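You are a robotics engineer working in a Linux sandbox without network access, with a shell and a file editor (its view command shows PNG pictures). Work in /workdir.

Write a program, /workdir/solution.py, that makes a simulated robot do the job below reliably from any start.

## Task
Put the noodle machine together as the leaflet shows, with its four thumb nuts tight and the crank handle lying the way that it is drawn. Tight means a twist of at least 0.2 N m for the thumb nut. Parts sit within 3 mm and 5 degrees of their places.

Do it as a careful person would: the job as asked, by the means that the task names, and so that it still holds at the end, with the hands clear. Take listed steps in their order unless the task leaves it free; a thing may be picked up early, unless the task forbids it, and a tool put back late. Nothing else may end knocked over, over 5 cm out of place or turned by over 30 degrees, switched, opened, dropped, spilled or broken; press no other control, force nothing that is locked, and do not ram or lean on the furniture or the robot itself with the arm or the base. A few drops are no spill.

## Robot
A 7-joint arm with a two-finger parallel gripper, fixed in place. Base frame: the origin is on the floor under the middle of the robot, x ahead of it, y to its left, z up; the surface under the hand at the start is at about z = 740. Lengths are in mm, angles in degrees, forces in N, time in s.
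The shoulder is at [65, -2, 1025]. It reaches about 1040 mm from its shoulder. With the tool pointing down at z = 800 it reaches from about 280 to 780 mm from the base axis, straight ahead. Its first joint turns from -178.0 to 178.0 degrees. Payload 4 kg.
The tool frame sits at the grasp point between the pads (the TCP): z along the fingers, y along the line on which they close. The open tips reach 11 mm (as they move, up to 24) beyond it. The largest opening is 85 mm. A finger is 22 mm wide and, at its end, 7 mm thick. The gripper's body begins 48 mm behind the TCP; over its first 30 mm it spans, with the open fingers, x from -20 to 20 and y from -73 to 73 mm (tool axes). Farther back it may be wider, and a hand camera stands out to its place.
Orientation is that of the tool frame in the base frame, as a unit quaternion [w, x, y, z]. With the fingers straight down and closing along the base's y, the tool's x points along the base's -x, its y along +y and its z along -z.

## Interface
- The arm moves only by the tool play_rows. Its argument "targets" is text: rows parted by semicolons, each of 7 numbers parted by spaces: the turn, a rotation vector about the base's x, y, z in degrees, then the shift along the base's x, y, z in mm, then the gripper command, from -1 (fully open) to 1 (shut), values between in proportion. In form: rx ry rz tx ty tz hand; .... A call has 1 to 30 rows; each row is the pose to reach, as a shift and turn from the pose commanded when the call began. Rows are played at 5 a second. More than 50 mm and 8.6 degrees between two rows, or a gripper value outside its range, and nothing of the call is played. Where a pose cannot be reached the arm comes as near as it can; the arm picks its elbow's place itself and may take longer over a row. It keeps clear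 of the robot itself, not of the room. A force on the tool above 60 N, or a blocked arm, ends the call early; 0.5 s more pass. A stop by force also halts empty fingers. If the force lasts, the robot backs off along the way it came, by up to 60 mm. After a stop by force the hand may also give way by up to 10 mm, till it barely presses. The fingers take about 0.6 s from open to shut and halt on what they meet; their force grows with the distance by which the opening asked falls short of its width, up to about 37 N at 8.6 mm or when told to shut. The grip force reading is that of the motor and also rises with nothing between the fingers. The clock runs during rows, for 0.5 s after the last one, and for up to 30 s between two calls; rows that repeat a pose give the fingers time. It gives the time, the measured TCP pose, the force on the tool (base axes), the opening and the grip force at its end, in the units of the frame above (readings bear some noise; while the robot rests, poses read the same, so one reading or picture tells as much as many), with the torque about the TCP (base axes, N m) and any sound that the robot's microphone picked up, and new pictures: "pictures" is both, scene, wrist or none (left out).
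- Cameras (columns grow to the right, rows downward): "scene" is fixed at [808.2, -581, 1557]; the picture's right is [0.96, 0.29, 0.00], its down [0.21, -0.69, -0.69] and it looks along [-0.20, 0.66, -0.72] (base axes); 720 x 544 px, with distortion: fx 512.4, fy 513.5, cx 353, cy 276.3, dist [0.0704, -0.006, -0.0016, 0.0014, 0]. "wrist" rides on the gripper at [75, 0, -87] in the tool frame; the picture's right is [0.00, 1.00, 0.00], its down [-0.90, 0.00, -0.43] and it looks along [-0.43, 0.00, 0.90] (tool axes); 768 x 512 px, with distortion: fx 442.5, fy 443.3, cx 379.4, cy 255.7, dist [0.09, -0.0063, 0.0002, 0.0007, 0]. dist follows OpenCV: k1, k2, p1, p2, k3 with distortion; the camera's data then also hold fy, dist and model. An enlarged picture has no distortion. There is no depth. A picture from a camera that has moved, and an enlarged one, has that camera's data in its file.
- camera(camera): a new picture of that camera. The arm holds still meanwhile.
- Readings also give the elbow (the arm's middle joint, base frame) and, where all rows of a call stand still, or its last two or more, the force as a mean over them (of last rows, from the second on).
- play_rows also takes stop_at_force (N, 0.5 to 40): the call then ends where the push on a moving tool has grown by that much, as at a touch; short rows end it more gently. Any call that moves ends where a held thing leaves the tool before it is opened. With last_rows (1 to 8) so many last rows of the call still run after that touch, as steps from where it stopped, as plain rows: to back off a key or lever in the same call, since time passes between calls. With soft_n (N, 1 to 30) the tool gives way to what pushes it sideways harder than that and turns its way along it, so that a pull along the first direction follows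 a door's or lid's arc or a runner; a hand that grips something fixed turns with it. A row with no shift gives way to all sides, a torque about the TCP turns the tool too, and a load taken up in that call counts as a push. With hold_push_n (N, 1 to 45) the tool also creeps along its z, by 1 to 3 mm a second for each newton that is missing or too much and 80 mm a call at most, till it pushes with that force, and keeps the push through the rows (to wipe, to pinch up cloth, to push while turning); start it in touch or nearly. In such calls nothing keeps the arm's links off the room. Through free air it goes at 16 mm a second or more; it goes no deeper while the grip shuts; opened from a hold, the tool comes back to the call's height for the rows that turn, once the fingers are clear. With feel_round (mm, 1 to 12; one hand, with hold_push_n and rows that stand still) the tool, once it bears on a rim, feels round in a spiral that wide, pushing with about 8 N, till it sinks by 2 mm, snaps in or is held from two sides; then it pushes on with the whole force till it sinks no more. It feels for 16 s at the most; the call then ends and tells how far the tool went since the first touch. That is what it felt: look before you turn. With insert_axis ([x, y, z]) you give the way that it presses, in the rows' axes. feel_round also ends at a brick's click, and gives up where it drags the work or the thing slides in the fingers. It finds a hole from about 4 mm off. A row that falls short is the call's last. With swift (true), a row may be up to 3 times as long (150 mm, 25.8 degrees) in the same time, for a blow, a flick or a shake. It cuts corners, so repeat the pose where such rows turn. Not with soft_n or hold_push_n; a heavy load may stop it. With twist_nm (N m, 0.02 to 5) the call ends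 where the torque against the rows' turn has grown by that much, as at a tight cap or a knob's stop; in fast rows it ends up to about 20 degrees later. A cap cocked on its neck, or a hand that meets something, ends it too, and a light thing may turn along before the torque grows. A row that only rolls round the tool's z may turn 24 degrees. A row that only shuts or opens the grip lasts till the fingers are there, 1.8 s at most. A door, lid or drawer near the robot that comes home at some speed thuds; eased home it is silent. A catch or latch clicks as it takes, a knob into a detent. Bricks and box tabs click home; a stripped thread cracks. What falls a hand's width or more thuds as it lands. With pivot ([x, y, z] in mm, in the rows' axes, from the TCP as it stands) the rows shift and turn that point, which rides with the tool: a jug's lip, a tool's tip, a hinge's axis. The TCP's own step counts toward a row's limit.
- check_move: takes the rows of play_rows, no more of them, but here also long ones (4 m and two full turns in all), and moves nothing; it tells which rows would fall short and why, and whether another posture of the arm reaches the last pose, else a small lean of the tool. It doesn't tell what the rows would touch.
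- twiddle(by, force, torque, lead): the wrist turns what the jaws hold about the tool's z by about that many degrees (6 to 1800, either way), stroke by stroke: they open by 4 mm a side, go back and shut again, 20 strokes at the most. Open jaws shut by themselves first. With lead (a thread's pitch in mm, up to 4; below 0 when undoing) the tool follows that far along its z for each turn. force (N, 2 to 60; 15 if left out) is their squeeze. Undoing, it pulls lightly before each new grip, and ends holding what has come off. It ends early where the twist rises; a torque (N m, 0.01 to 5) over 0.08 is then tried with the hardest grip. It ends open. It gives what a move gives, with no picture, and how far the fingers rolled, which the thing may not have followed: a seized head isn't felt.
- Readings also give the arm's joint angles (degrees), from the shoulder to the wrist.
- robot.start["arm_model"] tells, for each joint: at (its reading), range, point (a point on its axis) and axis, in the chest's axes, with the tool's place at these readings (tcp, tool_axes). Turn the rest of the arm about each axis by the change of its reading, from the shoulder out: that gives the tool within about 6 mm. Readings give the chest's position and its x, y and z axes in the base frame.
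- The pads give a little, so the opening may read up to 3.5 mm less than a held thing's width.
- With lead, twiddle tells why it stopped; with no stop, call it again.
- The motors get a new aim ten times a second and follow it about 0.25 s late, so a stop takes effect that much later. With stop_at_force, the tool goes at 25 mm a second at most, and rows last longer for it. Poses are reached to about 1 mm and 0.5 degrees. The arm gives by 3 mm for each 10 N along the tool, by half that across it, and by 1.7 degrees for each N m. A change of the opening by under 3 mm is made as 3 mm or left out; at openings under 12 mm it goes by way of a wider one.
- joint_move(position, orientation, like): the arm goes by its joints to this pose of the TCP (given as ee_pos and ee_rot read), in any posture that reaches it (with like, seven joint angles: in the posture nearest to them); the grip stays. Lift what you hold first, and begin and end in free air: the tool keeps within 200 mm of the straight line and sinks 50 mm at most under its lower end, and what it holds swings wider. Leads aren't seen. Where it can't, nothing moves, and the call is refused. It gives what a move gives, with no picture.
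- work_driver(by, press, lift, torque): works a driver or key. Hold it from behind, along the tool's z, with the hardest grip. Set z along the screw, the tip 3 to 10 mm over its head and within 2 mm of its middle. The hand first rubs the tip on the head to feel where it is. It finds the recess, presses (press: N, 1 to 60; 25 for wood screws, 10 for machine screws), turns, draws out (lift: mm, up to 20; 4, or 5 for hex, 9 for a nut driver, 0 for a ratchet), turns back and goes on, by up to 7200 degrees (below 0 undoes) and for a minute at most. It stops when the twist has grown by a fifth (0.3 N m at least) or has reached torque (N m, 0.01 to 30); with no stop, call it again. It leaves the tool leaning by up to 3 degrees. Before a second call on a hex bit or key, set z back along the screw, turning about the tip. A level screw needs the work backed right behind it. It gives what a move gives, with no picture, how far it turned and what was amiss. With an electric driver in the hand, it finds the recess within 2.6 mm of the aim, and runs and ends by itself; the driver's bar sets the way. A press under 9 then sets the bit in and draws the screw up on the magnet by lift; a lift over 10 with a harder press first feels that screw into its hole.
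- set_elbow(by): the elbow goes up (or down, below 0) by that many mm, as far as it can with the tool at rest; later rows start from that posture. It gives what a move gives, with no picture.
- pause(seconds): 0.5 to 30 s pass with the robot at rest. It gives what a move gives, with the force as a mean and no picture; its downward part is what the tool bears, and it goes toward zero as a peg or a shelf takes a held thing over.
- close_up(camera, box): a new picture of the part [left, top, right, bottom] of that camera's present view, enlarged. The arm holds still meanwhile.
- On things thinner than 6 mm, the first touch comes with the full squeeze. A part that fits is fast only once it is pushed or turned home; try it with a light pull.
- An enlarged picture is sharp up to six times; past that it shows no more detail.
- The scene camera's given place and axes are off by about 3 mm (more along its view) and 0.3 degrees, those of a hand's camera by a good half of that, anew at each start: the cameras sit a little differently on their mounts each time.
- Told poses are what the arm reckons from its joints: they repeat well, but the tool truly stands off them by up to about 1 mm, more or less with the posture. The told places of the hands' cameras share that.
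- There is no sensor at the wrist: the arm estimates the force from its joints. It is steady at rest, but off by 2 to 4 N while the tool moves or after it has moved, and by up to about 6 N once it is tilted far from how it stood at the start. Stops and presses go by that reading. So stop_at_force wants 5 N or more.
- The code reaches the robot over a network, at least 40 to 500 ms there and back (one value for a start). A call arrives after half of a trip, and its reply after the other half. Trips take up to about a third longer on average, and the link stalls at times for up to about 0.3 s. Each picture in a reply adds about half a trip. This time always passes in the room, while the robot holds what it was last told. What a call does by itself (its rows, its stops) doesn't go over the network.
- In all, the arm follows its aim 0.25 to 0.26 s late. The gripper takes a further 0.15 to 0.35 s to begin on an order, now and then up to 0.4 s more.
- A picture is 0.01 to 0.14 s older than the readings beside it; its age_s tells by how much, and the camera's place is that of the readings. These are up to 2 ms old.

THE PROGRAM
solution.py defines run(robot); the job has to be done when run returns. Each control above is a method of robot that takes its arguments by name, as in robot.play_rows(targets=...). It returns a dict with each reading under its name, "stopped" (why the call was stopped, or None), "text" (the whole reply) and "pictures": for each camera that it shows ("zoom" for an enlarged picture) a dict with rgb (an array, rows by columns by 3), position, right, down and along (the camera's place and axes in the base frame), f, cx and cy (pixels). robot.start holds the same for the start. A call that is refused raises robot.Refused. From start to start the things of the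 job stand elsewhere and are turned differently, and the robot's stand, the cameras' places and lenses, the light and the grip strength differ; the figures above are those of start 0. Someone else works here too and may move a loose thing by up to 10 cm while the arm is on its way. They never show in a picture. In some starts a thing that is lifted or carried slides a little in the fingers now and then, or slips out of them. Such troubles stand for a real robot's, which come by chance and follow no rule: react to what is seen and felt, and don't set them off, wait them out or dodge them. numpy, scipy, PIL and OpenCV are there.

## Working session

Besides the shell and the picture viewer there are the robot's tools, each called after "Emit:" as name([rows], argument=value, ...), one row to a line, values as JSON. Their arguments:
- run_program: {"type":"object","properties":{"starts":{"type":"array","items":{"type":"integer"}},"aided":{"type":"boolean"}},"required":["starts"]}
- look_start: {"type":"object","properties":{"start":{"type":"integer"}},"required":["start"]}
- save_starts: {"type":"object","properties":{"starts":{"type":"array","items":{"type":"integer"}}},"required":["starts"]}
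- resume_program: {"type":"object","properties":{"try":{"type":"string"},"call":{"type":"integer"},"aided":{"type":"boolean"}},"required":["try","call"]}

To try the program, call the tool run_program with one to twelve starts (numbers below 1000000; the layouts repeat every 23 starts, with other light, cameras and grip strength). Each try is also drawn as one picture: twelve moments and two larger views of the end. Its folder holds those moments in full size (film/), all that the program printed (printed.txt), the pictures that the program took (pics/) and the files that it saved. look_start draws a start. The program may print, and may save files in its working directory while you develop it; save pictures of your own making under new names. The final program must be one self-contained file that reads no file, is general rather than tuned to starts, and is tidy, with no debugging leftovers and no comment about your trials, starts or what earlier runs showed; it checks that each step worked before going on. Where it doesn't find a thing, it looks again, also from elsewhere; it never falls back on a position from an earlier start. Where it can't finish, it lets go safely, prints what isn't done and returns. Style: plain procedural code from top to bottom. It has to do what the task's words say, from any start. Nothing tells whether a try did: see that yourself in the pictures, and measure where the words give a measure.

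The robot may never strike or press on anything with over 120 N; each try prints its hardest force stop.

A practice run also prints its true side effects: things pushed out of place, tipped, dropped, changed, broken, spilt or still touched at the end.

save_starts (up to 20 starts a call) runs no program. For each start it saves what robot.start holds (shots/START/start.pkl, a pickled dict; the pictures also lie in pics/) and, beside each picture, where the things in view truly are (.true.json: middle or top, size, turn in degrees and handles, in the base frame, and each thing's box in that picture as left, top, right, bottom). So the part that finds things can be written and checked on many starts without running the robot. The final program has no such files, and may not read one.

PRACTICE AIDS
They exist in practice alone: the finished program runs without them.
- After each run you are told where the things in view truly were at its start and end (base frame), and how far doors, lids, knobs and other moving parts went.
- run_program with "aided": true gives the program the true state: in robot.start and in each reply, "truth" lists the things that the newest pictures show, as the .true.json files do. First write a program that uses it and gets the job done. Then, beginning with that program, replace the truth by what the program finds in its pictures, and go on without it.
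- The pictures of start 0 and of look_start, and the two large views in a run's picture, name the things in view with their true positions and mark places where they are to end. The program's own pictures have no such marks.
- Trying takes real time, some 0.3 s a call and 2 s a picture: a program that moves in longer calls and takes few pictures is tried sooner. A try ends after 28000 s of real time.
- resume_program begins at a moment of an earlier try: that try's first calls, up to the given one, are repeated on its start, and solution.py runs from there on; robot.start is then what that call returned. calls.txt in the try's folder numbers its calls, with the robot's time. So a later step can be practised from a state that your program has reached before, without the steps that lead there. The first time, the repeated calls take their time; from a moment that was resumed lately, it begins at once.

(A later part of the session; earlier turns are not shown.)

```bash
cd /workdir && ls -la . src dev runs && wc -l src/*.py
```

```text
.:
total 64
drwxr-xr-x  8 agent agent  4096 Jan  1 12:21 .
drwxr-xr-x 22 root  root   4096 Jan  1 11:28 ..
drwxr-xr-x  2 agent agent  4096 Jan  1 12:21 dev
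drwxr-xr-x  2 agent agent  4096 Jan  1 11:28 pics
drwxr-xr-x 11 agent agent  4096 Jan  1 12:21 runs
drwxr-xr-x 25 agent agent  4096 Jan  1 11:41 shots
-rw-r--r--  1 agent agent 28344 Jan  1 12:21 solution.py
drwxr-xr-x  2 agent agent  4096 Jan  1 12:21 src
drwxr-xr-x  3 agent agent  4096 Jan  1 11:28 start0

dev:
total 44
drwxr-xr-x 2 agent agent 4096 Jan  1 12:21 .
drwxr-xr-x 8 agent agent 4096 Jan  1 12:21 ..
-rwxr-xr-x 1 agent agent  183 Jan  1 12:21 build.sh
-rw-r--r-- 1 agent agent 4091 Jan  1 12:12 bundle.py
-rw-r--r-- 1 agent agent 1920 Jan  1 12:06 fit_frame.py
-rw-r--r-- 1 agent agent 4275 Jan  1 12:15 fit_parts.py
-rw-r--r-- 1 agent agent 1795 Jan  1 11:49 kin.py
-rw-r--r-- 1 agent agent 1694 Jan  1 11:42 lib0.py
-rw-r--r-- 1 agent agent  443 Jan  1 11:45 mont.py
-rw-r--r-- 1 agent agent 2181 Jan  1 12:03 tools.py

runs:
total 44
drwxr-xr-x 11 agent agent 4096 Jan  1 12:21 .
drwxr-xr-x  8 agent agent 4096 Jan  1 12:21 ..
drwxr-xr-x  4 agent agent 4096 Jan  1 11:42 003_start0
drwxr-xr-x  4 agent agent 4096 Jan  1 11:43 004_start0
drwxr-xr-x  4 agent agent 4096 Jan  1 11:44 005_start0
drwxr-xr-x  4 agent agent 4096 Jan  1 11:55 006_start0
drwxr-xr-x  4 agent agent 4096 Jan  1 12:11 007_start3
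drwxr-xr-x  4 agent agent 4096 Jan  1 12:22 008_start0
drwxr-xr-x  4 agent agent 4096 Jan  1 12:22 008_start12
drwxr-xr-x  4 agent agent 4096 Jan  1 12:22 008_start16
drwxr-xr-x  4 agent agent 4096 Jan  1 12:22 008_start9

src:
total 44
drwxr-xr-x 2 agent agent 4096 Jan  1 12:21 .
drwxr-xr-x 8 agent agent 4096 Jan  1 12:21 ..
-rw-r--r-- 1 agent agent 5836 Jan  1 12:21 a_geometry.py
-rw-r--r-- 1 agent agent 7247 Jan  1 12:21 b_parts.py
-rw-r--r-- 1 agent agent 8562 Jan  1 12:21 c_vision.py
-rw-r--r-- 1 agent agent 5854 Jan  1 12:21 d_arm.py
  161 src/a_geometry.py
  136 src/b_parts.py
  159 src/c_vision.py
  148 src/d_arm.py
  604 total
```

```bash
cd /workdir && cat src/a_geometry.py src/b_parts.py
```

```text
import itertools

import cv2
import numpy as np
from scipy.spatial import ConvexHull
from scipy.spatial.transform import Rotation

# ---------------------------------------------------------------- poses and solids


def turn(vector):
    """Rotation matrix of a rotation vector in degrees."""
    return cv2.Rodrigues(np.radians(np.asarray(vector, float)))[0]


def turn_of(matrix):
    return Rotation.from_matrix(matrix[:3, :3]).as_rotvec(degrees=True)


def pose(x=0.0, y=0.0, z=0.0, yaw=0.0, pitch=0.0, roll=0.0):
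    T = np.eye(4)
    T[:3, :3] = turn([0, 0, yaw]) @ turn([0, pitch, 0]) @ turn([roll, 0, 0])
    T[:3, 3] = x, y, z
    return T


def inverse(T):
    out = np.eye(4)
    out[:3, :3] = T[:3, :3].T
    out[:3, 3] = -T[:3, :3].T @ T[:3, 3]
    return out


def apply(T, points):
    return np.asarray(points, float) @ T[:3, :3].T + T[:3, 3]


def shifted(T, vector):
    out = T.copy()
    out[:3, 3] += vector
    return out


def nudge(step):
    """Pose of a small step: three shifts and a rotation vector."""
    T = np.eye(4)
    T[:3, :3] = turn(step[3:])
    T[:3, 3] = step[:3]
    return T


def step_of(T):
    return np.r_[T[:3, 3], turn_of(T)]


def heading(T, axis=0):
    return np.degrees(np.arctan2(T[1, axis], T[0, axis]))


def wrap(angle, period=360.0):
    return (angle + period / 2) % period - period / 2


def box(x0, x1, y0, y1, z0, z1):
    return np.array(list(itertools.product((x0, x1), (y0, y1), (z0, z1))), float)


def slab(x0, x1, outline):
    """A convex (y, z) outline drawn out along x."""
    return np.array([(x, y, z) for x in (x0, x1) for y, z in outline], float)


def lathe(profile, x=0.0, y=0.0, sides=32):
    """A convex (radius, z) profile turned about an upright axis."""
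    angles = np.arange(sides) * 2 * np.pi / sides
    grow = 1 / np.cos(np.pi / sides) ** 0.75
    return np.array([(x + grow * r * np.cos(a), y + grow * r * np.sin(a), z) for r, z in profile for a in angles])


def along_x(points, y=0.0, z=0.0):
    return points[:, [2, 0, 1]] + [0, y, z]


def mirrored(solids, axis):
    flip = np.ones(3)
    flip[axis] = -1
    return solids + [s * flip for s in solids]


def depth_in(shape, points):
    """How far each point lies inside the shape; below zero it is outside."""
    height = points @ shape['planes'][:, :3].T + shape['planes'][:, 3]
    return -np.maximum.reduceat(height, shape['first'], axis=1).min(axis=1)


def hull_shape(solids):
    planes = []
    for solid in solids:
        equations = ConvexHull(solid).equations
        planes.append(equations[np.unique(equations.round(3) + 0.0, axis=0, return_index=True)[1]])
    corners = np.vstack(solids)
    middle = (corners.min(0) + corners.max(0)) / 2
    return {'solids': solids, 'planes': np.vstack(planes), 'first': np.cumsum([0] + [len(p) for p in planes[:-1]]),
            'low': corners.min(0), 'high': corners.max(0), 'middle': middle,
            'radius': np.linalg.norm(corners - middle, axis=1).max()}


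def make_shape(solids, marks=(), spacing=2.0):
    """A union of convex solids, with points along its edges and along the closed lines marked on it."""
    shape = hull_shape(solids)
    lines, offset = [], 0
    for solid in solids:
        hull = ConvexHull(solid)
        for i, (corners, others) in enumerate(zip(hull.simplices, hull.neighbors)):
            for k, j in enumerate(others):
                n1, n2 = hull.equations[i, :3], hull.equations[j, :3]
                if j > i and n1 @ n2 < 0.9999:
                    lines.append((*(np.delete(corners, k) + offset), n1, n2, 0 if n1 @ n2 > 0.96 else 1))
        offset += len(solid)
    for mark in marks:
        lines += [(offset + k, offset + (k + 1) % len(mark), np.zeros(3), np.zeros(3), 2) for k in range(len(mark))]
        offset += len(mark)
    corners = np.vstack(list(solids) + list(marks))
    rows = []
    for a, b, n1, n2, kind in lines:
        length = np.linalg.norm(corners[b] - corners[a])
        count = max(1, int(round(length / spacing)))
        rows += [(a, b, (k + 0.5) / count, *n1, *n2, kind, length / count) for k in range(count)]
    rows = np.array(rows)
    a, b = corners[rows[:, 0].astype(int)], corners[rows[:, 1].astype(int)]
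    points = a + rows[:, 2:3] * (b - a)
    tangent = (b - a) / np.linalg.norm(b - a, axis=1)[:, None]
    side = np.cross(tangent, rows[:, 3:6])
    buried = sum(depth_in(shape, points + 0.2 * (np.cos(t) * rows[:, 3:6] + np.sin(t) * side)) > 0
                 for t in np.radians(np.arange(5, 360, 10)))
    kind = rows[:, 9]
    keep = (kind == 2) | (kind == 0) & (buried <= 18) | (kind == 1) & (abs(buried - 18) > 0) & (buried < 34)
    shape.update(points=points[keep], tangent=tangent[keep], n1=rows[keep, 3:6], n2=rows[keep, 6:9],
                 sharp=kind[keep] > 0, length=rows[keep, 10], source=rows[keep, :3])
    return shape


def blocked(shape, T, points, eye):
    """Which points the shape, standing at T, hides from the eye."""
    back = inverse(T)
    points, eye = apply(back, points), apply(back, eye)
    rays = eye - points
    reach = np.linalg.norm(rays, axis=1)
    rays /= reach[:, None]
    near = np.linalg.norm(np.cross(shape['middle'] - points, rays), axis=1) < shape['radius']
    out = np.zeros(len(points), bool)
    if near.any():
        planes = shape['planes'].astype(np.float32)
        height = points[near].astype(np.float32) @ planes[:, :3].T + planes[:, 3] + 0.08
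        slope = rays[near].astype(np.float32) @ planes[:, :3].T
        slope[slope == 0] = 1e-9
        cross = -height / slope
        enter = np.maximum.reduceat(np.where(slope < 0, cross, 0), shape['first'], axis=1)
        leave = np.minimum.reduceat(np.where(slope > 0, cross, np.inf), shape['first'], axis=1)
        out[near] = ((leave > np.maximum(enter, 0) + 0.05) & (enter < reach[near, None])).any(axis=1)
    return out


# ---------------------------------------------------------------- the parts, each standing on z = 0

TABLE = 740.0
STUDS = [(x, y) for x in (-75, 75) for y in (-24.5, 24.5)]
SOCKET = (128, 0, 58)
CRADLE_NOTCHES = [('smooth roller', -97.5, 24), ('smooth roller', -26.2, 24),
                  ('ribbed roller', 37.8, 22), ('ribbed roller', 94.5, 22)]


def ring(radius, x, y, z):
    return lathe([(radius, z)], x, y, 20)


def frame_shape():
    """The origin lies under the smooth rollers, x runs along them to the gearbox, y to the chute."""
    wall = [box(69, 81, -112, 105, 14, 32), box(69, 81, -112, -12.5, 32, 44), box(69, 81, 12.5, 105, 32, 70),
            slab(69, 81, [(-112, 44), (-87.4, 44), (-87.4, 70), (-89.1, 74), (-112, 74)]),
            slab(69, 81, [(-78.6, 44), (-61.4, 44), (-61.4, 70), (-63.1, 74), (-76.9, 74), (-78.6, 70)]),
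            slab(69, 81, [(-52.6, 44), (-12.5, 44), (-12.5, 74), (-50.9, 74), (-52.6, 70)]),
            box(69, 81, -36, -12.5, 74, 107), box(69, 81, 12.5, 36, 70, 107)]
    wall += mirrored([np.vstack([box(69, 81, 12.5, 36, 107, 107), box(70.7, 79.3, 14.2, 36, 111, 111)])[::2],
                      lathe([(3, 111), (3, 131), (2, 133)], 75, 24.5, 24)], 1)
    wall += [lathe([(3, z), (3, z + 8), (1.3, z + 12)], 75, y, 24) for y, z in ((-100, 74), (72, 70))]
    rest = [box(-99.5, 134.5, -129.3, 107.3, 0, 13.5), box(101.3, 128, -19.8, 19.8, 13.5, 75.8),
            box(-69, 69, -127.7, -123.9, 13.5, 19), box(-69, 69, -35.1, -31.3, 13.5, 19)]
    marks = [along_x(ring(r, 0, 0, SOCKET[0] + 0.2), 0, SOCKET[2]) for r in (6.5, 10.5)]
    return make_shape(mirrored(wall, 0) + rest, marks, 3.0)


def block_shape():
    horn = slab(-10.8, 10.8, [(6.4, 20), (12, 20), (12, 39), (8.4, 39), (6.4, 35)])
    flange = np.array([(x, y, z) for y in (12, 17) for x, z in ((10.8, 0), (10.8, 39), (6.8, 39), (6.8, 3), (8.3, 0))])
    return make_shape(mirrored([horn] + mirrored([flange], 0), 1) + [box(-10.8, 10.8, -12, 12, 0, 20)], (), 1.2)


def catcher_shape():
    rims = mirrored([box(64.4, 66.9, -42.9, 42.9, 2.5, 14)], 0) + mirrored([box(-64.4, 64.4, 40.4, 42.9, 2.5, 14)], 1)
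    return make_shape([box(-66.9, 66.9, -42.9, 42.9, 0, 2.5), box(-19.7, 19.7, -42.9, -38.5, 14, 35.6)] + rims)


def crank_shape():
    """The origin lies where the square shaft leaves the hub."""
    shaft = np.vstack([box(-21.5, 0, -4, 4, 5, 13), box(-24, -24, -2.5, 2.5, 6.5, 11.5)[:4]])
    handle = along_x(lathe([(7, 15), (9, 19), (9, 66), (7, 70)]), -65.5, 9)
    return make_shape([shaft, box(0, 17, -9, 9, 0, 18), box(8, 15, -73.5, -9, 2, 16), handle], (), 1.5)


def roller_shape(*profiles):
    """The origin lies on the axis, midway between the bearings."""
    return make_shape([along_x(lathe(profile)) for profile in profiles])


def cradle_shape():
    cuts = [(-116, -104.3), (-90.7, -33), (-19.4, 33), (42.6, 89.7), (99.3, 116)]
    rail = [box(70, 80, -116, 116, 0, 18)] + [box(70, 80, a, b, 18, 25.7) for a, b in cuts]
    return make_shape(mirrored(rail, 0) + mirrored([box(-70, 70, 53, 65, 0, 8)], 1), (), 3.0)


def leaflet_shape():
    """The origin lies in the middle of the board's foot; the board leans back along y."""
    lean = pose(roll=60)
    panels = [(-201.5 + 80.7 * k, -122 + 80.7 * k, 8 + 88 * row, 94.5 + 88 * row) for k in range(5) for row in (1, 2)]
    panels += [(-201.5, -122, 8, 94.5), (-121, 39.5, 8, 94.5), (40.5, 201, 8, 94.5)]
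    marks = [apply(lean, [(a, c, 0.2), (b, c, 0.2), (b, d, 0.2), (a, d, 0.2)]) for a, b, c, d in panels]
    return make_shape([slab(-210, 210, [(0, 0), (148.5, 257.2), (150, 256), (3, 0)])], marks, 10.0)


SHAPES = {
    'leaflet': leaflet_shape(),
    'frame': frame_shape(),
    'cradle': cradle_shape(),
    'catcher': catcher_shape(),
    'ribbed roller': roller_shape([(4, -86), (4, 86)], [(5, -68), (7, -66), (7, 66), (5, 68)], [(11.7, -55.5), (11.7, 55.5)]),
    'smooth roller': roller_shape([(6, -91), (6, 97)], [(7, -63.3), (9.5, -61.5), (9.5, 61.5), (7, 63.3)],
                                  [(18, -56), (19, -55), (19, 55), (18, 56)], [(19.5, 87), (19.5, 94.8)]),
    'bearing block': block_shape(),
    'clamp bar': make_shape([box(-9.9, 9.9, -35.9, 35.9, 0, 9.9)], [ring(3.75, 0, y, 9.9) for y in (-24.5, 24.5)], 1.2),
    'thumb nut': make_shape([lathe([(12.8, 3.5), (12.8, 15)]), lathe([(9, 0), (9, 3.5)])], [ring(3.25, 0, 0, 15)], 1.2),
    'finger guard': make_shape([box(-84, 84, -21, 21, 0, 3), lathe([(7.6, 3), (7.6, 22), (6.8, 23.8)])],
                               [ring(3.7, x, 0, 3) for x in (-75, 75)]),
    'feed chute': make_shape([box(-84, 84, -32, 32, 0, 3)] + mirrored([box(54, 57, -32, 32, 3, 24)], 0),
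                             [ring(3.7, x, 0, 3) for x in (-75, 75)]),
    'crank handle': crank_shape(),
}


# ---------------------------------------------------------------- the hand, in the tool frame

WRIST_CAMERA = pose(75, 0, -87) @ pose(pitch=-25.43) @ pose(yaw=90)
HANDS = {}


def tip_length(width):
    """How far the finger tips reach beyond the grasp point at this opening."""
    return 11 + 0.96 * (np.sqrt(57.15 ** 2 - (width / 2 - 4.9) ** 2) - 43.04)


def skin(solid, spacing):
    """Points spread over the surface of a convex solid."""
    points = []
    for a, b, c in solid[ConvexHull(solid).simplices]:
        count = int(max(np.linalg.norm(b - a), np.linalg.norm(c - a), np.linalg.norm(c - b)) / spacing) + 1
        u, v = np.mgrid[:count + 1, :count + 1].reshape(2, -1, 1) / count
        points.append((a + u * (b - a) + v * (c - a))[(u + v)[:, 0] < 1.0001])
    points = np.vstack([solid] + points)
    return np.vstack([solid, points[np.unique(np.floor(points / spacing), axis=0, return_index=True)[1]]])


def hand_shape(width):
    width = int(round(np.clip(width, 0, 85)))
    if width not in HANDS:
        y, z = width / 2, tip_length(width)
        fingers = mirrored([box(-11, 11, y, y + 7, z - 37.5, z), box(-9, 9, y + 7, y + 13.5, z - 40, z - 4),
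                            slab(-14, 14, [(y + 1, z - 38), (y + 14, z - 36), (y + 32, z - 43), (y + 34, z - 52), (y + 1, z - 52)]),
                            slab(-20, 20, [(y, z - 43), (y + 13, z - 40), (20, -90), (7, -82)]),
                            slab(-12, 12, [(y + 20, z - 48), (y + 33, z - 48), (68, -60 - 0.45 * width), (30, -95)])], 1)
        body = [box(-20, 20, -20, 20, -80, -50), lathe([(30, -68), (38, -85), (38, -180)], sides=12),
                apply(WRIST_CAMERA, box(-14, 14, -14, 14, -30, -2)), box(30, 79, -46, 46, -175, -120),
                box(-57, -33, -18, 18, -122, -84), lathe([(46, -180), (46, -350)], sides=12)]
        HANDS[width] = hull_shape(fingers)
        HANDS[width]['skin'] = np.vstack([skin(s, 3.5) for s in fingers + body[:1]] + [skin(s, 7) for s in body[1:5]]
                                         + [skin(body[5], 18)])
    return HANDS[width]


def clearance(points, things, enough=25.0):
    """The least distance from the points to the things, up to enough."""
    least = enough
    for shape, T in things:
        local = apply(inverse(T), points)
        local = local[((local > shape['low'] - least) & (local < shape['high'] + least)).all(1)]
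        if len(local):
            least = min(least, -depth_in(shape, local).max())
    return least
```

```bash
cd /workdir && cat src/c_vision.py src/d_arm.py; cat /tmp/collect.py; cat dev/build.sh dev/tools.py dev/bundle.py
```

```text
# ---------------------------------------------------------------- fitting shapes to pictures


def make_view(picture):
    """A picture with its camera's pose, its lens and its colour gradients."""
    T = np.eye(4)
    T[:3, :3] = Rotation.from_matrix(np.column_stack([picture[k] for k in ('right', 'down', 'along')])).as_matrix()
    T[:3, 3] = picture['position']
    smooth = cv2.GaussianBlur(picture['rgb'].astype(np.float32), (0, 0), 0.8)
    toned = 16 * np.sqrt(smooth + 12)
    gx = cv2.Sobel(toned, cv2.CV_32F, 1, 0, scale=0.125)
    gy = cv2.Sobel(toned, cv2.CV_32F, 0, 1, scale=0.125)
    tensor = np.dstack([(gx * gx).mean(2), (gx * gy).mean(2), (gy * gy).mean(2)])
    grain = float(np.sqrt(np.percentile(tensor[..., 0] + tensor[..., 2], 30)))
    return {'told': T, 'T': T, 'rgb': smooth, 'tensor': tensor, 'grain': max(grain, 0.25), 'hand': [],
            'lens': (picture['f'], picture.get('fy', picture['f']), picture['cx'], picture['cy']),
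            'dist': np.array(picture.get('dist', np.zeros(5)), float)}


def project(view, points):
    local = (points - view['T'][:3, 3]) @ view['T'][:3, :3]
    depth = np.maximum(local[..., 2], 1.0)
    x, y = np.clip(local[..., 0] / depth, -1.5, 1.5), np.clip(local[..., 1] / depth, -1.5, 1.5)
    k, (fx, fy, cx, cy) = view['dist'], view['lens']
    r2 = x * x + y * y
    gain = 1 + k[0] * r2 + k[1] * r2 * r2
    return np.stack([cx + fx * (x * gain + 2 * k[2] * x * y + k[3] * (r2 + 2 * x * x)),
                     cy + fy * (y * gain + k[2] * (r2 + 2 * y * y) + 2 * k[3] * x * y)], -1)


def on_plane(view, pixels, z):
    fx, fy, cx, cy = view['lens']
    lens = np.array([[fx, 0, cx], [0, fy, cy], [0, 0, 1]])
    flat = cv2.undistortPoints(np.asarray(pixels, float).reshape(-1, 1, 2), lens, view['dist'])[:, 0]
    rays = np.c_[flat, np.ones(len(flat))] @ view['T'][:3, :3].T
    return view['T'][:3, 3] + rays * ((z - view['T'][2, 3]) / np.minimum(rays[:, 2], -1e-3))[:, None]


def in_picture(view, pixels, margin=4):
    rows, columns = view['rgb'].shape[:2]
    return ((pixels > margin) & (pixels < [columns - 1 - margin, rows - 1 - margin])).all(-1)


def read(image, pixels, how=cv2.INTER_LINEAR):
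    pixels = pixels.astype(np.float32)
    return cv2.remap(image, pixels[..., 0], pixels[..., 1], how, borderMode=cv2.BORDER_REPLICATE)


def visible_edges(shape, T, view, others=()):
    """Indices of the shape's edge points that the view shows."""
    eye = view['T'][:3, 3]
    sight = apply(inverse(T), eye) - shape['points']
    outline = (shape['n1'] * sight).sum(1) * (shape['n2'] * sight).sum(1) < 0
    across = np.linalg.norm(np.cross(shape['tangent'], sight), axis=1) > 0.25 * np.linalg.norm(sight, axis=1)
    points = apply(T, shape['points'])
    index = np.flatnonzero((shape['sharp'] | outline) & across & in_picture(view, project(view, points)))
    for blocker, place in [(shape, T), *view['hand'], *others]:
        index = index[~blocked(blocker, place, points[index], eye)]
    return index


def edge_profiles(shape, T, view, index, span):
    """Edge strength across each projected edge point, in steps of half a pixel."""
    points = apply(T, shape['points'][index])
    pixels = project(view, points)
    run = project(view, points + 0.1 * shape['tangent'][index] @ T[:3, :3].T) - pixels
    scale = np.linalg.norm(run, axis=1)
    run /= scale[:, None]
    normal = run[:, ::-1] * [1, -1]
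    offsets = np.arange(-2 * span, 2 * span + 1) / 2
    line = pixels[:, None] + offsets[:, None] * normal[:, None]
    tensor = sum(read(view['tensor'], line + k * run[:, None], cv2.INTER_CUBIC) for k in (-1, 0, 1)) / 3
    nx, ny = normal[:, :1], normal[:, 1:]
    over = tensor[..., 0] * nx * nx + 2 * tensor[..., 1] * nx * ny + tensor[..., 2] * ny * ny
    lengthwise = tensor[..., 0] + tensor[..., 2] - over
    strength = np.sqrt(np.maximum(over, 0))
    pure = np.maximum(strength - 1.5 * np.sqrt(np.maximum(lengthwise, 0)) - view['grain'], 0)
    before, here, after = strength[:, :-2], strength[:, 1:-1], strength[:, 2:]
    peak = (here > before) & (here >= after) & in_picture(view, line[:, 1:-1], 2)
    where = offsets[1:-1] + 0.25 * (before - after) / np.minimum(before + after - 2 * here, -1e-6) * peak
    worth = peak * pure[:, 1:-1] / (pure[:, 1:-1] + 1.0 + 2 * view['grain'])
    weight = np.minimum(1.0, 10 * scale * shape['length'][index] / 4)
    return {'points': points, 'pixels': pixels, 'normal': normal, 'where': where, 'worth': worth, 'weight': weight}


def nearest_edges(profile, width):
    """The best edge near each point: its offset in pixels and how much it counts."""
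    merit = profile['worth'] * np.exp(-0.5 * (profile['where'] / width) ** 2)
    best = merit.argmax(1)[:, None]
    return np.take_along_axis(profile['where'], best, 1)[:, 0], np.take_along_axis(merit, best, 1)[:, 0]


def sensitivity(view, profile, pivot):
    """Pixels across each edge for each mm and degree that the shape moves in the pivot's axes."""
    local = apply(inverse(pivot), profile['points'])
    moved = [project(view, apply(pivot @ nudge(0.02 * step), local)) for step in np.eye(6)]
    return np.column_stack([((m - profile['pixels']) * profile['normal']).sum(1) / 0.02 for m in moved])


def coarse_step(shape, T, views, indices, pivot, reach):
    """The step within the given reach (mm and degrees in the pivot's axes) that lays most edges on edges."""
    free = np.flatnonzero(reach)
    slopes = [sensitivity(v, edge_profiles(shape, T, v, i, 2), pivot)[:, free] for v, i in zip(views, indices)]
    typical = np.percentile(abs(np.vstack(slopes)), 80, axis=0) * reach[free]
    pitch = max(1.2, (np.prod(2 * typical + 1) / 6000) ** (1 / len(free)))
    axes = [np.linspace(-r, r, 2 * int(np.ceil(t / pitch)) + 1) for r, t in zip(reach[free], typical)]
    grid = np.stack(np.meshgrid(*axes), -1).reshape(-1, len(free)).astype(np.float32)
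    score = np.zeros(len(grid))
    for view, index, slope in zip(views, indices, slopes):
        pick = np.linspace(0, len(index) - 1, min(len(index), 500)).astype(int)
        span = int(min(90, (abs(slope) @ reach[free]).max())) + 3
        profile = edge_profiles(shape, T, view, index[pick], span)
        near = profile['worth'].astype(np.float32)
        for k in range(1, int(3 * pitch) + 1):
            fade = profile['worth'] * np.exp(-0.5 * (k / (1.5 * pitch)) ** 2)
            near[:, k:] = np.maximum(near[:, k:], fade[:, :-k])
            near[:, :-k] = np.maximum(near[:, :-k], fade[:, k:])
        near = (near - 0.5 * near.mean(1, keepdims=True)) * profile['weight'][:, None]
        column = np.clip(np.rint(2 * grid @ slope[pick].T.astype(np.float32)).astype(int) + 2 * span - 1, 0, 4 * span - 2)
        score += near[np.arange(len(pick)), column].sum(1)
    step = np.zeros(6)
    step[free] = grid[np.argmax(score * (1 - 0.03 * ((grid / reach[free]) ** 2).sum(1)))]
    return step


def fit(shape, T, views, spread, reach=None, pivot=None, others=()):
    """Fit the shape's pose to the views. Returns it with the share of its edges that lie on edges.

    spread says how far each of the six motions may go, and reach how far to search first, both in the pivot's axes.
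    """
    pivot = T if pivot is None else pivot
    local = inverse(pivot) @ T
    step = np.zeros(6)
    stiffness = np.diag(1 / np.maximum(spread, 1e-4) ** 2)
    for stage, width in enumerate((0, 3.0, 2.0, 1.4, 1.0, 0.8, 0.8)):
        now = pivot @ nudge(step)
        if stage < 4:
            indices = [visible_edges(shape, now @ local, view, others) for view in views]
            views, indices = [v for v, i in zip(views, indices) if len(i) > 5], [i for i in indices if len(i) > 5]
            if not views:
                return T, 0.0
        if stage == 0:
            if reach is not None:
                step = coarse_step(shape, T, views, indices, pivot, np.array(reach, float))
            continue
        matrix, vector, found, total = stiffness.copy(), -stiffness @ step, 0.0, 0.0
        for view, index in zip(views, indices):
            profile = edge_profiles(shape, now @ local, view, index, int(2.5 * width) + 1)
            offset, merit = nearest_edges(profile, width)
            slope = sensitivity(view, profile, now)
            weight = merit * profile['weight']
            matrix += slope.T @ (slope * weight[:, None])
            vector += slope.T @ (offset * weight)
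            found += weight.sum()
            total += profile['weight'].sum()
        step = step + np.linalg.solve(matrix, vector)
    return pivot @ nudge(step) @ local, found / total


# ---------------------------------------------------------------- the arm

STATE = {}
UPPER_ARM, FOREARM, WRIST_TO_TCP = 420.8, 314.4, 309.5
FULL_STRETCH = 723.0
DOWN = pose(roll=180)


class Trouble(Exception):
    """A step did not work."""


def take_reading(reply):
    w, x, y, z = reply['ee_rot']
    tool = np.eye(4)
    tool[:3, :3] = Rotation.from_quat([x, y, z, w]).as_matrix()
    tool[:3, 3] = reply['ee_pos']
    STATE.update(reply=reply, tool=tool, width=reply['grip_width'])
    return reply


def wrist_from_shoulder(T):
    return T[:3, 3] - WRIST_TO_TCP * T[:3, 2] - STATE['shoulder']


def joints_for(T):
    """Joint angles for a tool pose with the elbow straight up; None where the arm does not get there."""
    wrist = wrist_from_shoulder(T)
    span = np.linalg.norm(wrist)
    if not 260 < span <= FULL_STRETCH + 0.5 or np.hypot(*wrist[:2]) < 170:
        return None
    azimuth = np.degrees(np.arctan2(wrist[1], wrist[0]))
    elbow = 180 - np.degrees(np.arccos((UPPER_ARM ** 2 + FOREARM ** 2 - span ** 2) / (2 * UPPER_ARM * FOREARM)))
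    raised = np.arccos((UPPER_ARM ** 2 + span ** 2 - FOREARM ** 2) / (2 * UPPER_ARM * span))
    shoulder = np.degrees(np.arccos(wrist[2] / span) - raised)
    M = (pose(yaw=azimuth, pitch=shoulder + elbow).T @ T @ pose(yaw=180))[:3, :3]
    side = 1 if M[0, 2] >= 0 else -1
    bend = side * np.degrees(np.arccos(np.clip(M[2, 2], -1, 1)))
    roll = -np.degrees(np.arctan2(side * M[1, 2], side * M[0, 2]))
    twist = -np.degrees(np.arctan2(side * M[2, 1], -side * M[2, 0]))
    if abs(bend) > 110 or abs(twist) > 166:
        return None
    return np.array([azimuth, shoulder, 0, elbow, roll, bend, twist])


def strain(T):
    """How awkward a pose is for the arm."""
    q = joints_for(T)
    if q is None:
        return np.inf
    return (max(0, abs(q[6]) - 110) / 40) ** 2 + (max(0, 25 - q[5]) / 10) ** 2 + (max(0, 42 - q[3]) / 14) ** 2


def to_polar(T, twist_near):
    """A tool pose as azimuth, radius, height, lean (two numbers) and twist, seen from the arm's first axis."""
    offset = T[:3, 3] - STATE['shoulder']
    azimuth = np.degrees(np.arctan2(offset[1], offset[0]))
    R = turn([0, 0, -azimuth]) @ T[:3, :3]
    axis = np.cross([0, 0, -1], R[:, 2])
    lean = axis * np.degrees(np.arctan2(np.linalg.norm(axis), -R[2, 2])) / max(np.linalg.norm(axis), 1e-9)
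    twist = twist_near + wrap(heading(turn(-lean) @ R) - twist_near)
    return np.array([azimuth, np.hypot(*offset[:2]), T[2, 3], lean[0], lean[1], twist])


def from_polar(polar):
    azimuth, radius, height, lean_x, lean_y, twist = polar
    base = pose(*STATE['shoulder'][:2], 0, azimuth) @ pose(radius, 0, height)
    return base @ nudge([0, 0, 0, lean_x, lean_y, 0]) @ pose(yaw=twist) @ DOWN


def within_reach(T):
    """The pose, drawn toward the robot as far as the arm's length asks."""
    wrist = wrist_from_shoulder(T)
    radius = np.hypot(*wrist[:2])
    excess = radius - np.sqrt(max(FULL_STRETCH ** 2 - wrist[2] ** 2, 1.0))
    return shifted(T, [*(-max(excess, 0) * wrist[:2] / radius), 0])


def grip_command(width):
    return float(np.clip(1 - 2 * width / 85.0, -1, 1))


def between(A, B, share):
    T = shifted(A, share * (B[:3, 3] - A[:3, 3]))
    T[:3, :3] = turn(share * turn_of(B[:3, :3] @ A[:3, :3].T)) @ A[:3, :3]
    return T


def play(rows, **options):
    """Play tool poses as rows, thirty to a call, until a call is stopped."""
    base = STATE['tool']
    for first in range(0, len(rows), 30):
        lines = [[*turn_of(T[:3, :3] @ base[:3, :3].T), *(T[:3, 3] - base[:3, 3]), STATE['grip']] for T in rows[first:first + 30]]
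        text = '; '.join(' '.join('%.3f' % value for value in line) for line in lines)
        reply = take_reading(STATE['robot'].play_rows(targets=text, **options))
        if reply['stopped']:
            break
        base = rows[min(first + 29, len(rows) - 1)]
    return reply


def follow(path, pace=44.0, **options):
    """Go through the poses at up to pace mm a row, gently at both ends."""
    path = [STATE['tool']] + list(path)
    legs = [max(np.linalg.norm(B[:3, 3] - A[:3, 3]) / pace, np.linalg.norm(turn_of(B @ inverse(A))) / 8.0, 1e-6)
            for A, B in zip(path, path[1:])]
    marks = np.r_[0, np.cumsum(legs)]
    steps = np.ones(int(np.ceil(marks[-1])) + (2 if marks[-1] > 1 else 0))
    if len(steps) > 2:
        steps[[0, -1]] = 0.4
    places = np.interp(np.cumsum(steps) / steps.sum() * marks[-1], marks, np.arange(len(path)))
    rows = [between(path[min(int(p), len(legs) - 1)], path[min(int(p) + 1, len(legs))], p - min(int(p), len(legs) - 1)) for p in places]
    return play(rows, **options)


def pose_error(T):
    return np.linalg.norm(T[:3, 3] - STATE['tool'][:3, 3]), np.linalg.norm(turn_of(T @ inverse(STATE['tool'])))


def settle(T, distance=0.25, angle=0.15):
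    """Trim the tool onto a pose that it nearly has."""
    for _ in range(3):
        off, turned = pose_error(T)
        if off < distance and turned < angle:
            return
        follow([T])


def set_opening(width):
    STATE['grip'] = grip_command(width)
    return play([STATE['tool']] * 2)


def route(goal, height, inward):
    """Poses that go up to the height, round the robot, and down to the goal."""
    q = joints_for(goal)
    a = to_polar(STATE['tool'], STATE['reply']['joint angles'][6])
    b = to_polar(goal, 0 if q is None else q[6])
    top_a, top_b = a.copy(), b.copy()
    top_a[2], top_b[2] = max(a[2], height), max(b[2], height)
    path = []
    for p, r, bulge in ((a, top_a, 0), (top_a, top_b, inward), (top_b, b, 0)):
        count = int(np.max(abs(r - p) / [2.0, 20, 20, 5, 5, 8]) + bulge / 10) + 1
        for share in np.arange(1, count + 1) / count:
            path.append(within_reach(from_polar(p + share * (r - p) - [0, bulge * np.sin(np.pi * share), 0, 0, 0, 0])))
    return path[:-1] + [goal]
def run(robot):
    STATE.update(robot=robot, grip=-1.0, shoulder=np.array(robot.start['chest position']) + [60, 0, 0])
    take_reading(robot.start)
    v = make_view(robot.start['pictures']['scene'])
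    r,g,b=np.moveaxis(v['rgb'],2,0)
    m=((g>1.35*r)&(g>1.08*b)&(g>25)&(b>0.9*r)).astype(np.uint8)
    n,lab,st,cen=cv2.connectedComponentsWithStats(cv2.morphologyEx(m,cv2.MORPH_CLOSE,np.ones((5,5),np.uint8)))
    F=on_plane(v,cen[1+np.argmax(st[1:,4])],775)[0]
    az=to_polar(pose(*F),0)[0]
    for daz,rad,lean in ((36,400,22),(0,420,22),(-36,440,22),(-30,700,32),(0,680,28),(28,680,32)):
        T=from_polar([az+daz,rad,1070,0,-lean,0])
        r=follow(route(T,1070,0),pictures='wrist')
        print(daz,rad,r['time'],np.round(pose_error(T),1),r['joint angles'],None if joints_for(T) is None else np.round(joints_for(T)),r['stopped'])
#!/bin/bash
# usage: dev/build.sh [extra files appended after the library]
cd /workdir; cat src/*.py "$@" > solution.py; python3 -c "import ast;ast.parse(open('solution.py').read())"
import numpy as np, cv2, json, glob, pickle
from scipy.spatial.transform import Rotation as Rot
np.set_printoptions(precision=2, suppress=True, linewidth=160)
def loadpic(path):
    path = path.rsplit('.', 1)[0] if path.endswith(('.png', '.json')) else path
    d = json.load(open(path + '.json'))
    for k in ('position', 'right', 'down', 'along', 'dist'):
        if k in d: d[k] = np.array(d[k], float)
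    d['rgb'] = cv2.imread(path + '.png')[:, :, ::-1].copy()
    return d
def proj0(pic, P):
    d = P - pic['position']; w = d @ pic['along']
    x = d @ pic['right'] / w; y = d @ pic['down'] / w
    k = pic.get('dist', np.zeros(5)); r2 = x*x + y*y; s = 1 + k[0]*r2 + k[1]*r2*r2
    xd = x*s + 2*k[2]*x*y + k[3]*(r2 + 2*x*x); yd = y*s + k[2]*(r2 + 2*y*y) + 2*k[3]*x*y
    return np.stack([pic['cx'] + pic['f']*xd, pic['cy'] + pic.get('fy', pic['f'])*yd], -1)
def orthoview(pic, O, U, V, ur, vr, sc, grid=10, gain=1.0):
    u = np.arange(ur[0], ur[1], 1/sc); v = np.arange(vr[1], vr[0], -1/sc)
    P = np.array(O) + u[None, :, None]*np.array(U) + v[:, None, None]*np.array(V)
    m = proj0(pic, P).astype(np.float32)
    im = cv2.remap(pic['rgb'], m[..., 0], m[..., 1], cv2.INTER_CUBIC)
    im = np.clip(255*(im/255.)**(1/gain), 0, 255).astype(np.uint8)
    ov = im.copy()
    for a in range(int(np.ceil(ur[0]/grid))*grid, int(ur[1]), grid):
        x = int(round((a-ur[0])*sc)); cv2.line(ov, (x, 0), (x, im.shape[0]), (255, 255, 0), 1); cv2.putText(im, str(a), (x+2, 10), 0, 0.35, (255, 0, 255))
    for a in range(int(np.ceil(vr[0]/grid))*grid, int(vr[1]), grid):
        y = int(round((vr[1]-a)*sc)); cv2.line(ov, (0, y), (im.shape[1], y), (255, 255, 0), 1); cv2.putText(im, str(a), (0, y-2), 0, 0.35, (255, 0, 255))
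    return cv2.addWeighted(im, 0.8, ov, 0.2, 0)
def save(name, *ims, axis=0):
    if axis == 0:
        w = max(i.shape[1] for i in ims); ims = [np.pad(i, ((0, 0), (0, w-i.shape[1]), (0, 0))) for i in ims]
    else:
        w = max(i.shape[0] for i in ims); ims = [np.pad(i, ((0, w-i.shape[0]), (0, 0), (0, 0))) for i in ims]
    cv2.imwrite(name, np.concatenate(ims, axis)[:, :, ::-1])
def Rzz(a): return Rot.from_euler('z', a, degrees=True).as_matrix()
# parametric bundle fit of dimensions (development only)
exec(open('/workdir/dev/tools.py').read()); exec(open('/workdir/src/a_geometry.py').read()); exec(open('/workdir/src/c_vision.py').read())
CAM = np.eye(4); CAM[:3,:3] = Rotation.from_matrix(np.array([[0,1,0],[-0.9031,0,-0.4294],[-0.4294,0,0.9031]]).T).as_matrix(); CAM[:3,3]=[75,0,-87]
HAND0 = hull_shape(mirrored([box(-13,13,41,53,-32,13), box(-20,20,38,75,-70,-22)],1))
def getview(path, he=None):
    v = make_view(loadpic(path))
    if he is not None: v['T'] = v['told'] @ nudge(he)
    if 'scene' not in path: v['hand'] = [(HAND0, v['T'] @ inverse(CAM))]
    v['name']=path
    return v
def draw(view, items, sc=1, gain=1.4, crop=None):
    im = np.clip(255*(view['rgb']/255)**(1/gain),0,255).astype(np.uint8)
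    im = cv2.resize(im,None,fx=sc,fy=sc,interpolation=cv2.INTER_CUBIC); allp=[]
    for shape,T in items:
        idx = visible_edges(shape,T,view,[it for it in items if it[1] is not T])
        if not len(idx): continue
        pr = edge_profiles(shape,T,view,idx,3); off,m = nearest_edges(pr,1.0); allp.append(pr['pixels'])
        for p,mm in zip(pr['pixels'],m):
            q=((p+0.5)*sc-0.5)*16
            cv2.circle(im,(int(q[0]),int(q[1])),12,(0,255,255) if mm>0.25 else (255,0,0),-1,cv2.LINE_AA,4)
    if crop and allp:
        a=np.vstack(allp); lo=np.maximum(0,(a.min(0)-crop)*sc).astype(int); hi=((a.max(0)+crop)*sc).astype(int)
        im=im[lo[1]:hi[1],lo[0]:hi[0]]
    return im
def bundle(builder, par, T, views, he, free_he=False, spacing=2.0, widths=(4,3,2.5,2,1.5,1.2,1,1), fixed=(), pose_sig=(5,5,0.01,0.001,0.001,3), vs=(0.4,0.05), psig=3.0, fsig=1e-6):
    par=dict(par); names=[n for n in par if n not in fixed]; p0=np.array([par[n] for n in names],float)
    nv=len(views); dv=np.zeros((nv,6)); he=np.array(he,float); n=len(names); st=np.zeros(6); T0=T.copy(); he0=he.copy(); fs=0.0
    for v in views: v.setdefault('lens0',v['lens'])
    for width in widths:
        solids,marks=builder(par); shape=make_shape(solids,marks,spacing)
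        src=shape['source']; ia,ib=src[:,0].astype(int),src[:,1].astype(int)
        dP=[]
        for nme in names:
            q=dict(par); q[nme]+=0.02; s2,m2=builder(q); c=np.vstack(list(s2)+list(m2))
            dP.append((c[ia]+src[:,2:3]*(c[ib]-c[ia])-shape['points'])/0.02)
        N=n+12+6*nv+1
        sig=np.r_[np.full(n,psig),pose_sig,([2,2,2,.25,.25,.25] if free_he else [1e-4]*6),np.tile([vs[0]]*3+[vs[1]]*3,nv),fsig]
        cur=np.r_[np.array([par[k] for k in names])-p0,st,he-he0,dv.ravel(),fs]
        H=np.diag(1/sig**2); b=-cur/sig**2; sc=[]
        for k,v in enumerate(views):
            v['T']=v['told']@nudge(he)@nudge(dv[k])
            L=v['lens0']; v['lens']=(L[0]*(1+fs),L[1]*(1+fs),L[2],L[3])
            idx=visible_edges(shape,T,v)
            if len(idx)<5: sc.append(0); continue
            zoom=max(1,(v['lens'][0]/443)**0.5)
            pr=edge_profiles(shape,T,v,idx,int(2.5*width*zoom)+1); off,m=nearest_edges(pr,width*zoom)
            J=np.zeros((len(idx),N))
            for j in range(n):
                J[:,j]=((project(v,pr['points']+0.02*dP[j][idx]@T[:3,:3].T)-pr['pixels'])*pr['normal']).sum(1)/0.02
            J[:,n:n+6]=sensitivity(v,pr,T); Jc=-sensitivity(v,pr,v['T'])
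            J[:,n+6:n+12]=Jc; J[:,n+12+6*k:n+18+6*k]=Jc
            J[:,-1]=((pr['pixels']-L[2:])*pr['normal']).sum(1)
            w=m*pr['weight']; H+=J.T@(J*w[:,None]); b+=J.T@(off*w); sc.append(w.sum()/pr['weight'].sum())
        d=np.linalg.solve(H,b)
        for j,k in enumerate(names): par[k]+=d[j]
        st+=d[n:n+6]; T=T0@nudge(st); he+=d[n+6:n+12]; dv+=d[n+12:-1].reshape(nv,6); fs+=d[-1]
    sd=np.sqrt(np.diag(np.linalg.inv(H)))
    print(', '.join(f'{k}={par[k]:.2f}' + ('' if sd[j]<0.3 else f'(+-{sd[j]:.1f})') for j,k in enumerate(names)))
    print('pose',T[:3,3],round(heading(T),2),'he',he,'focal %',round(100*fs,2),'scores',np.array(sc),'dv max',abs(dv).max(0))
    for k,v in enumerate(views): v['T']=v['told']@nudge(he)@nudge(dv[k])
    solids,marks=builder(par)
    return par,T,he,make_shape(solids,marks,spacing)
```

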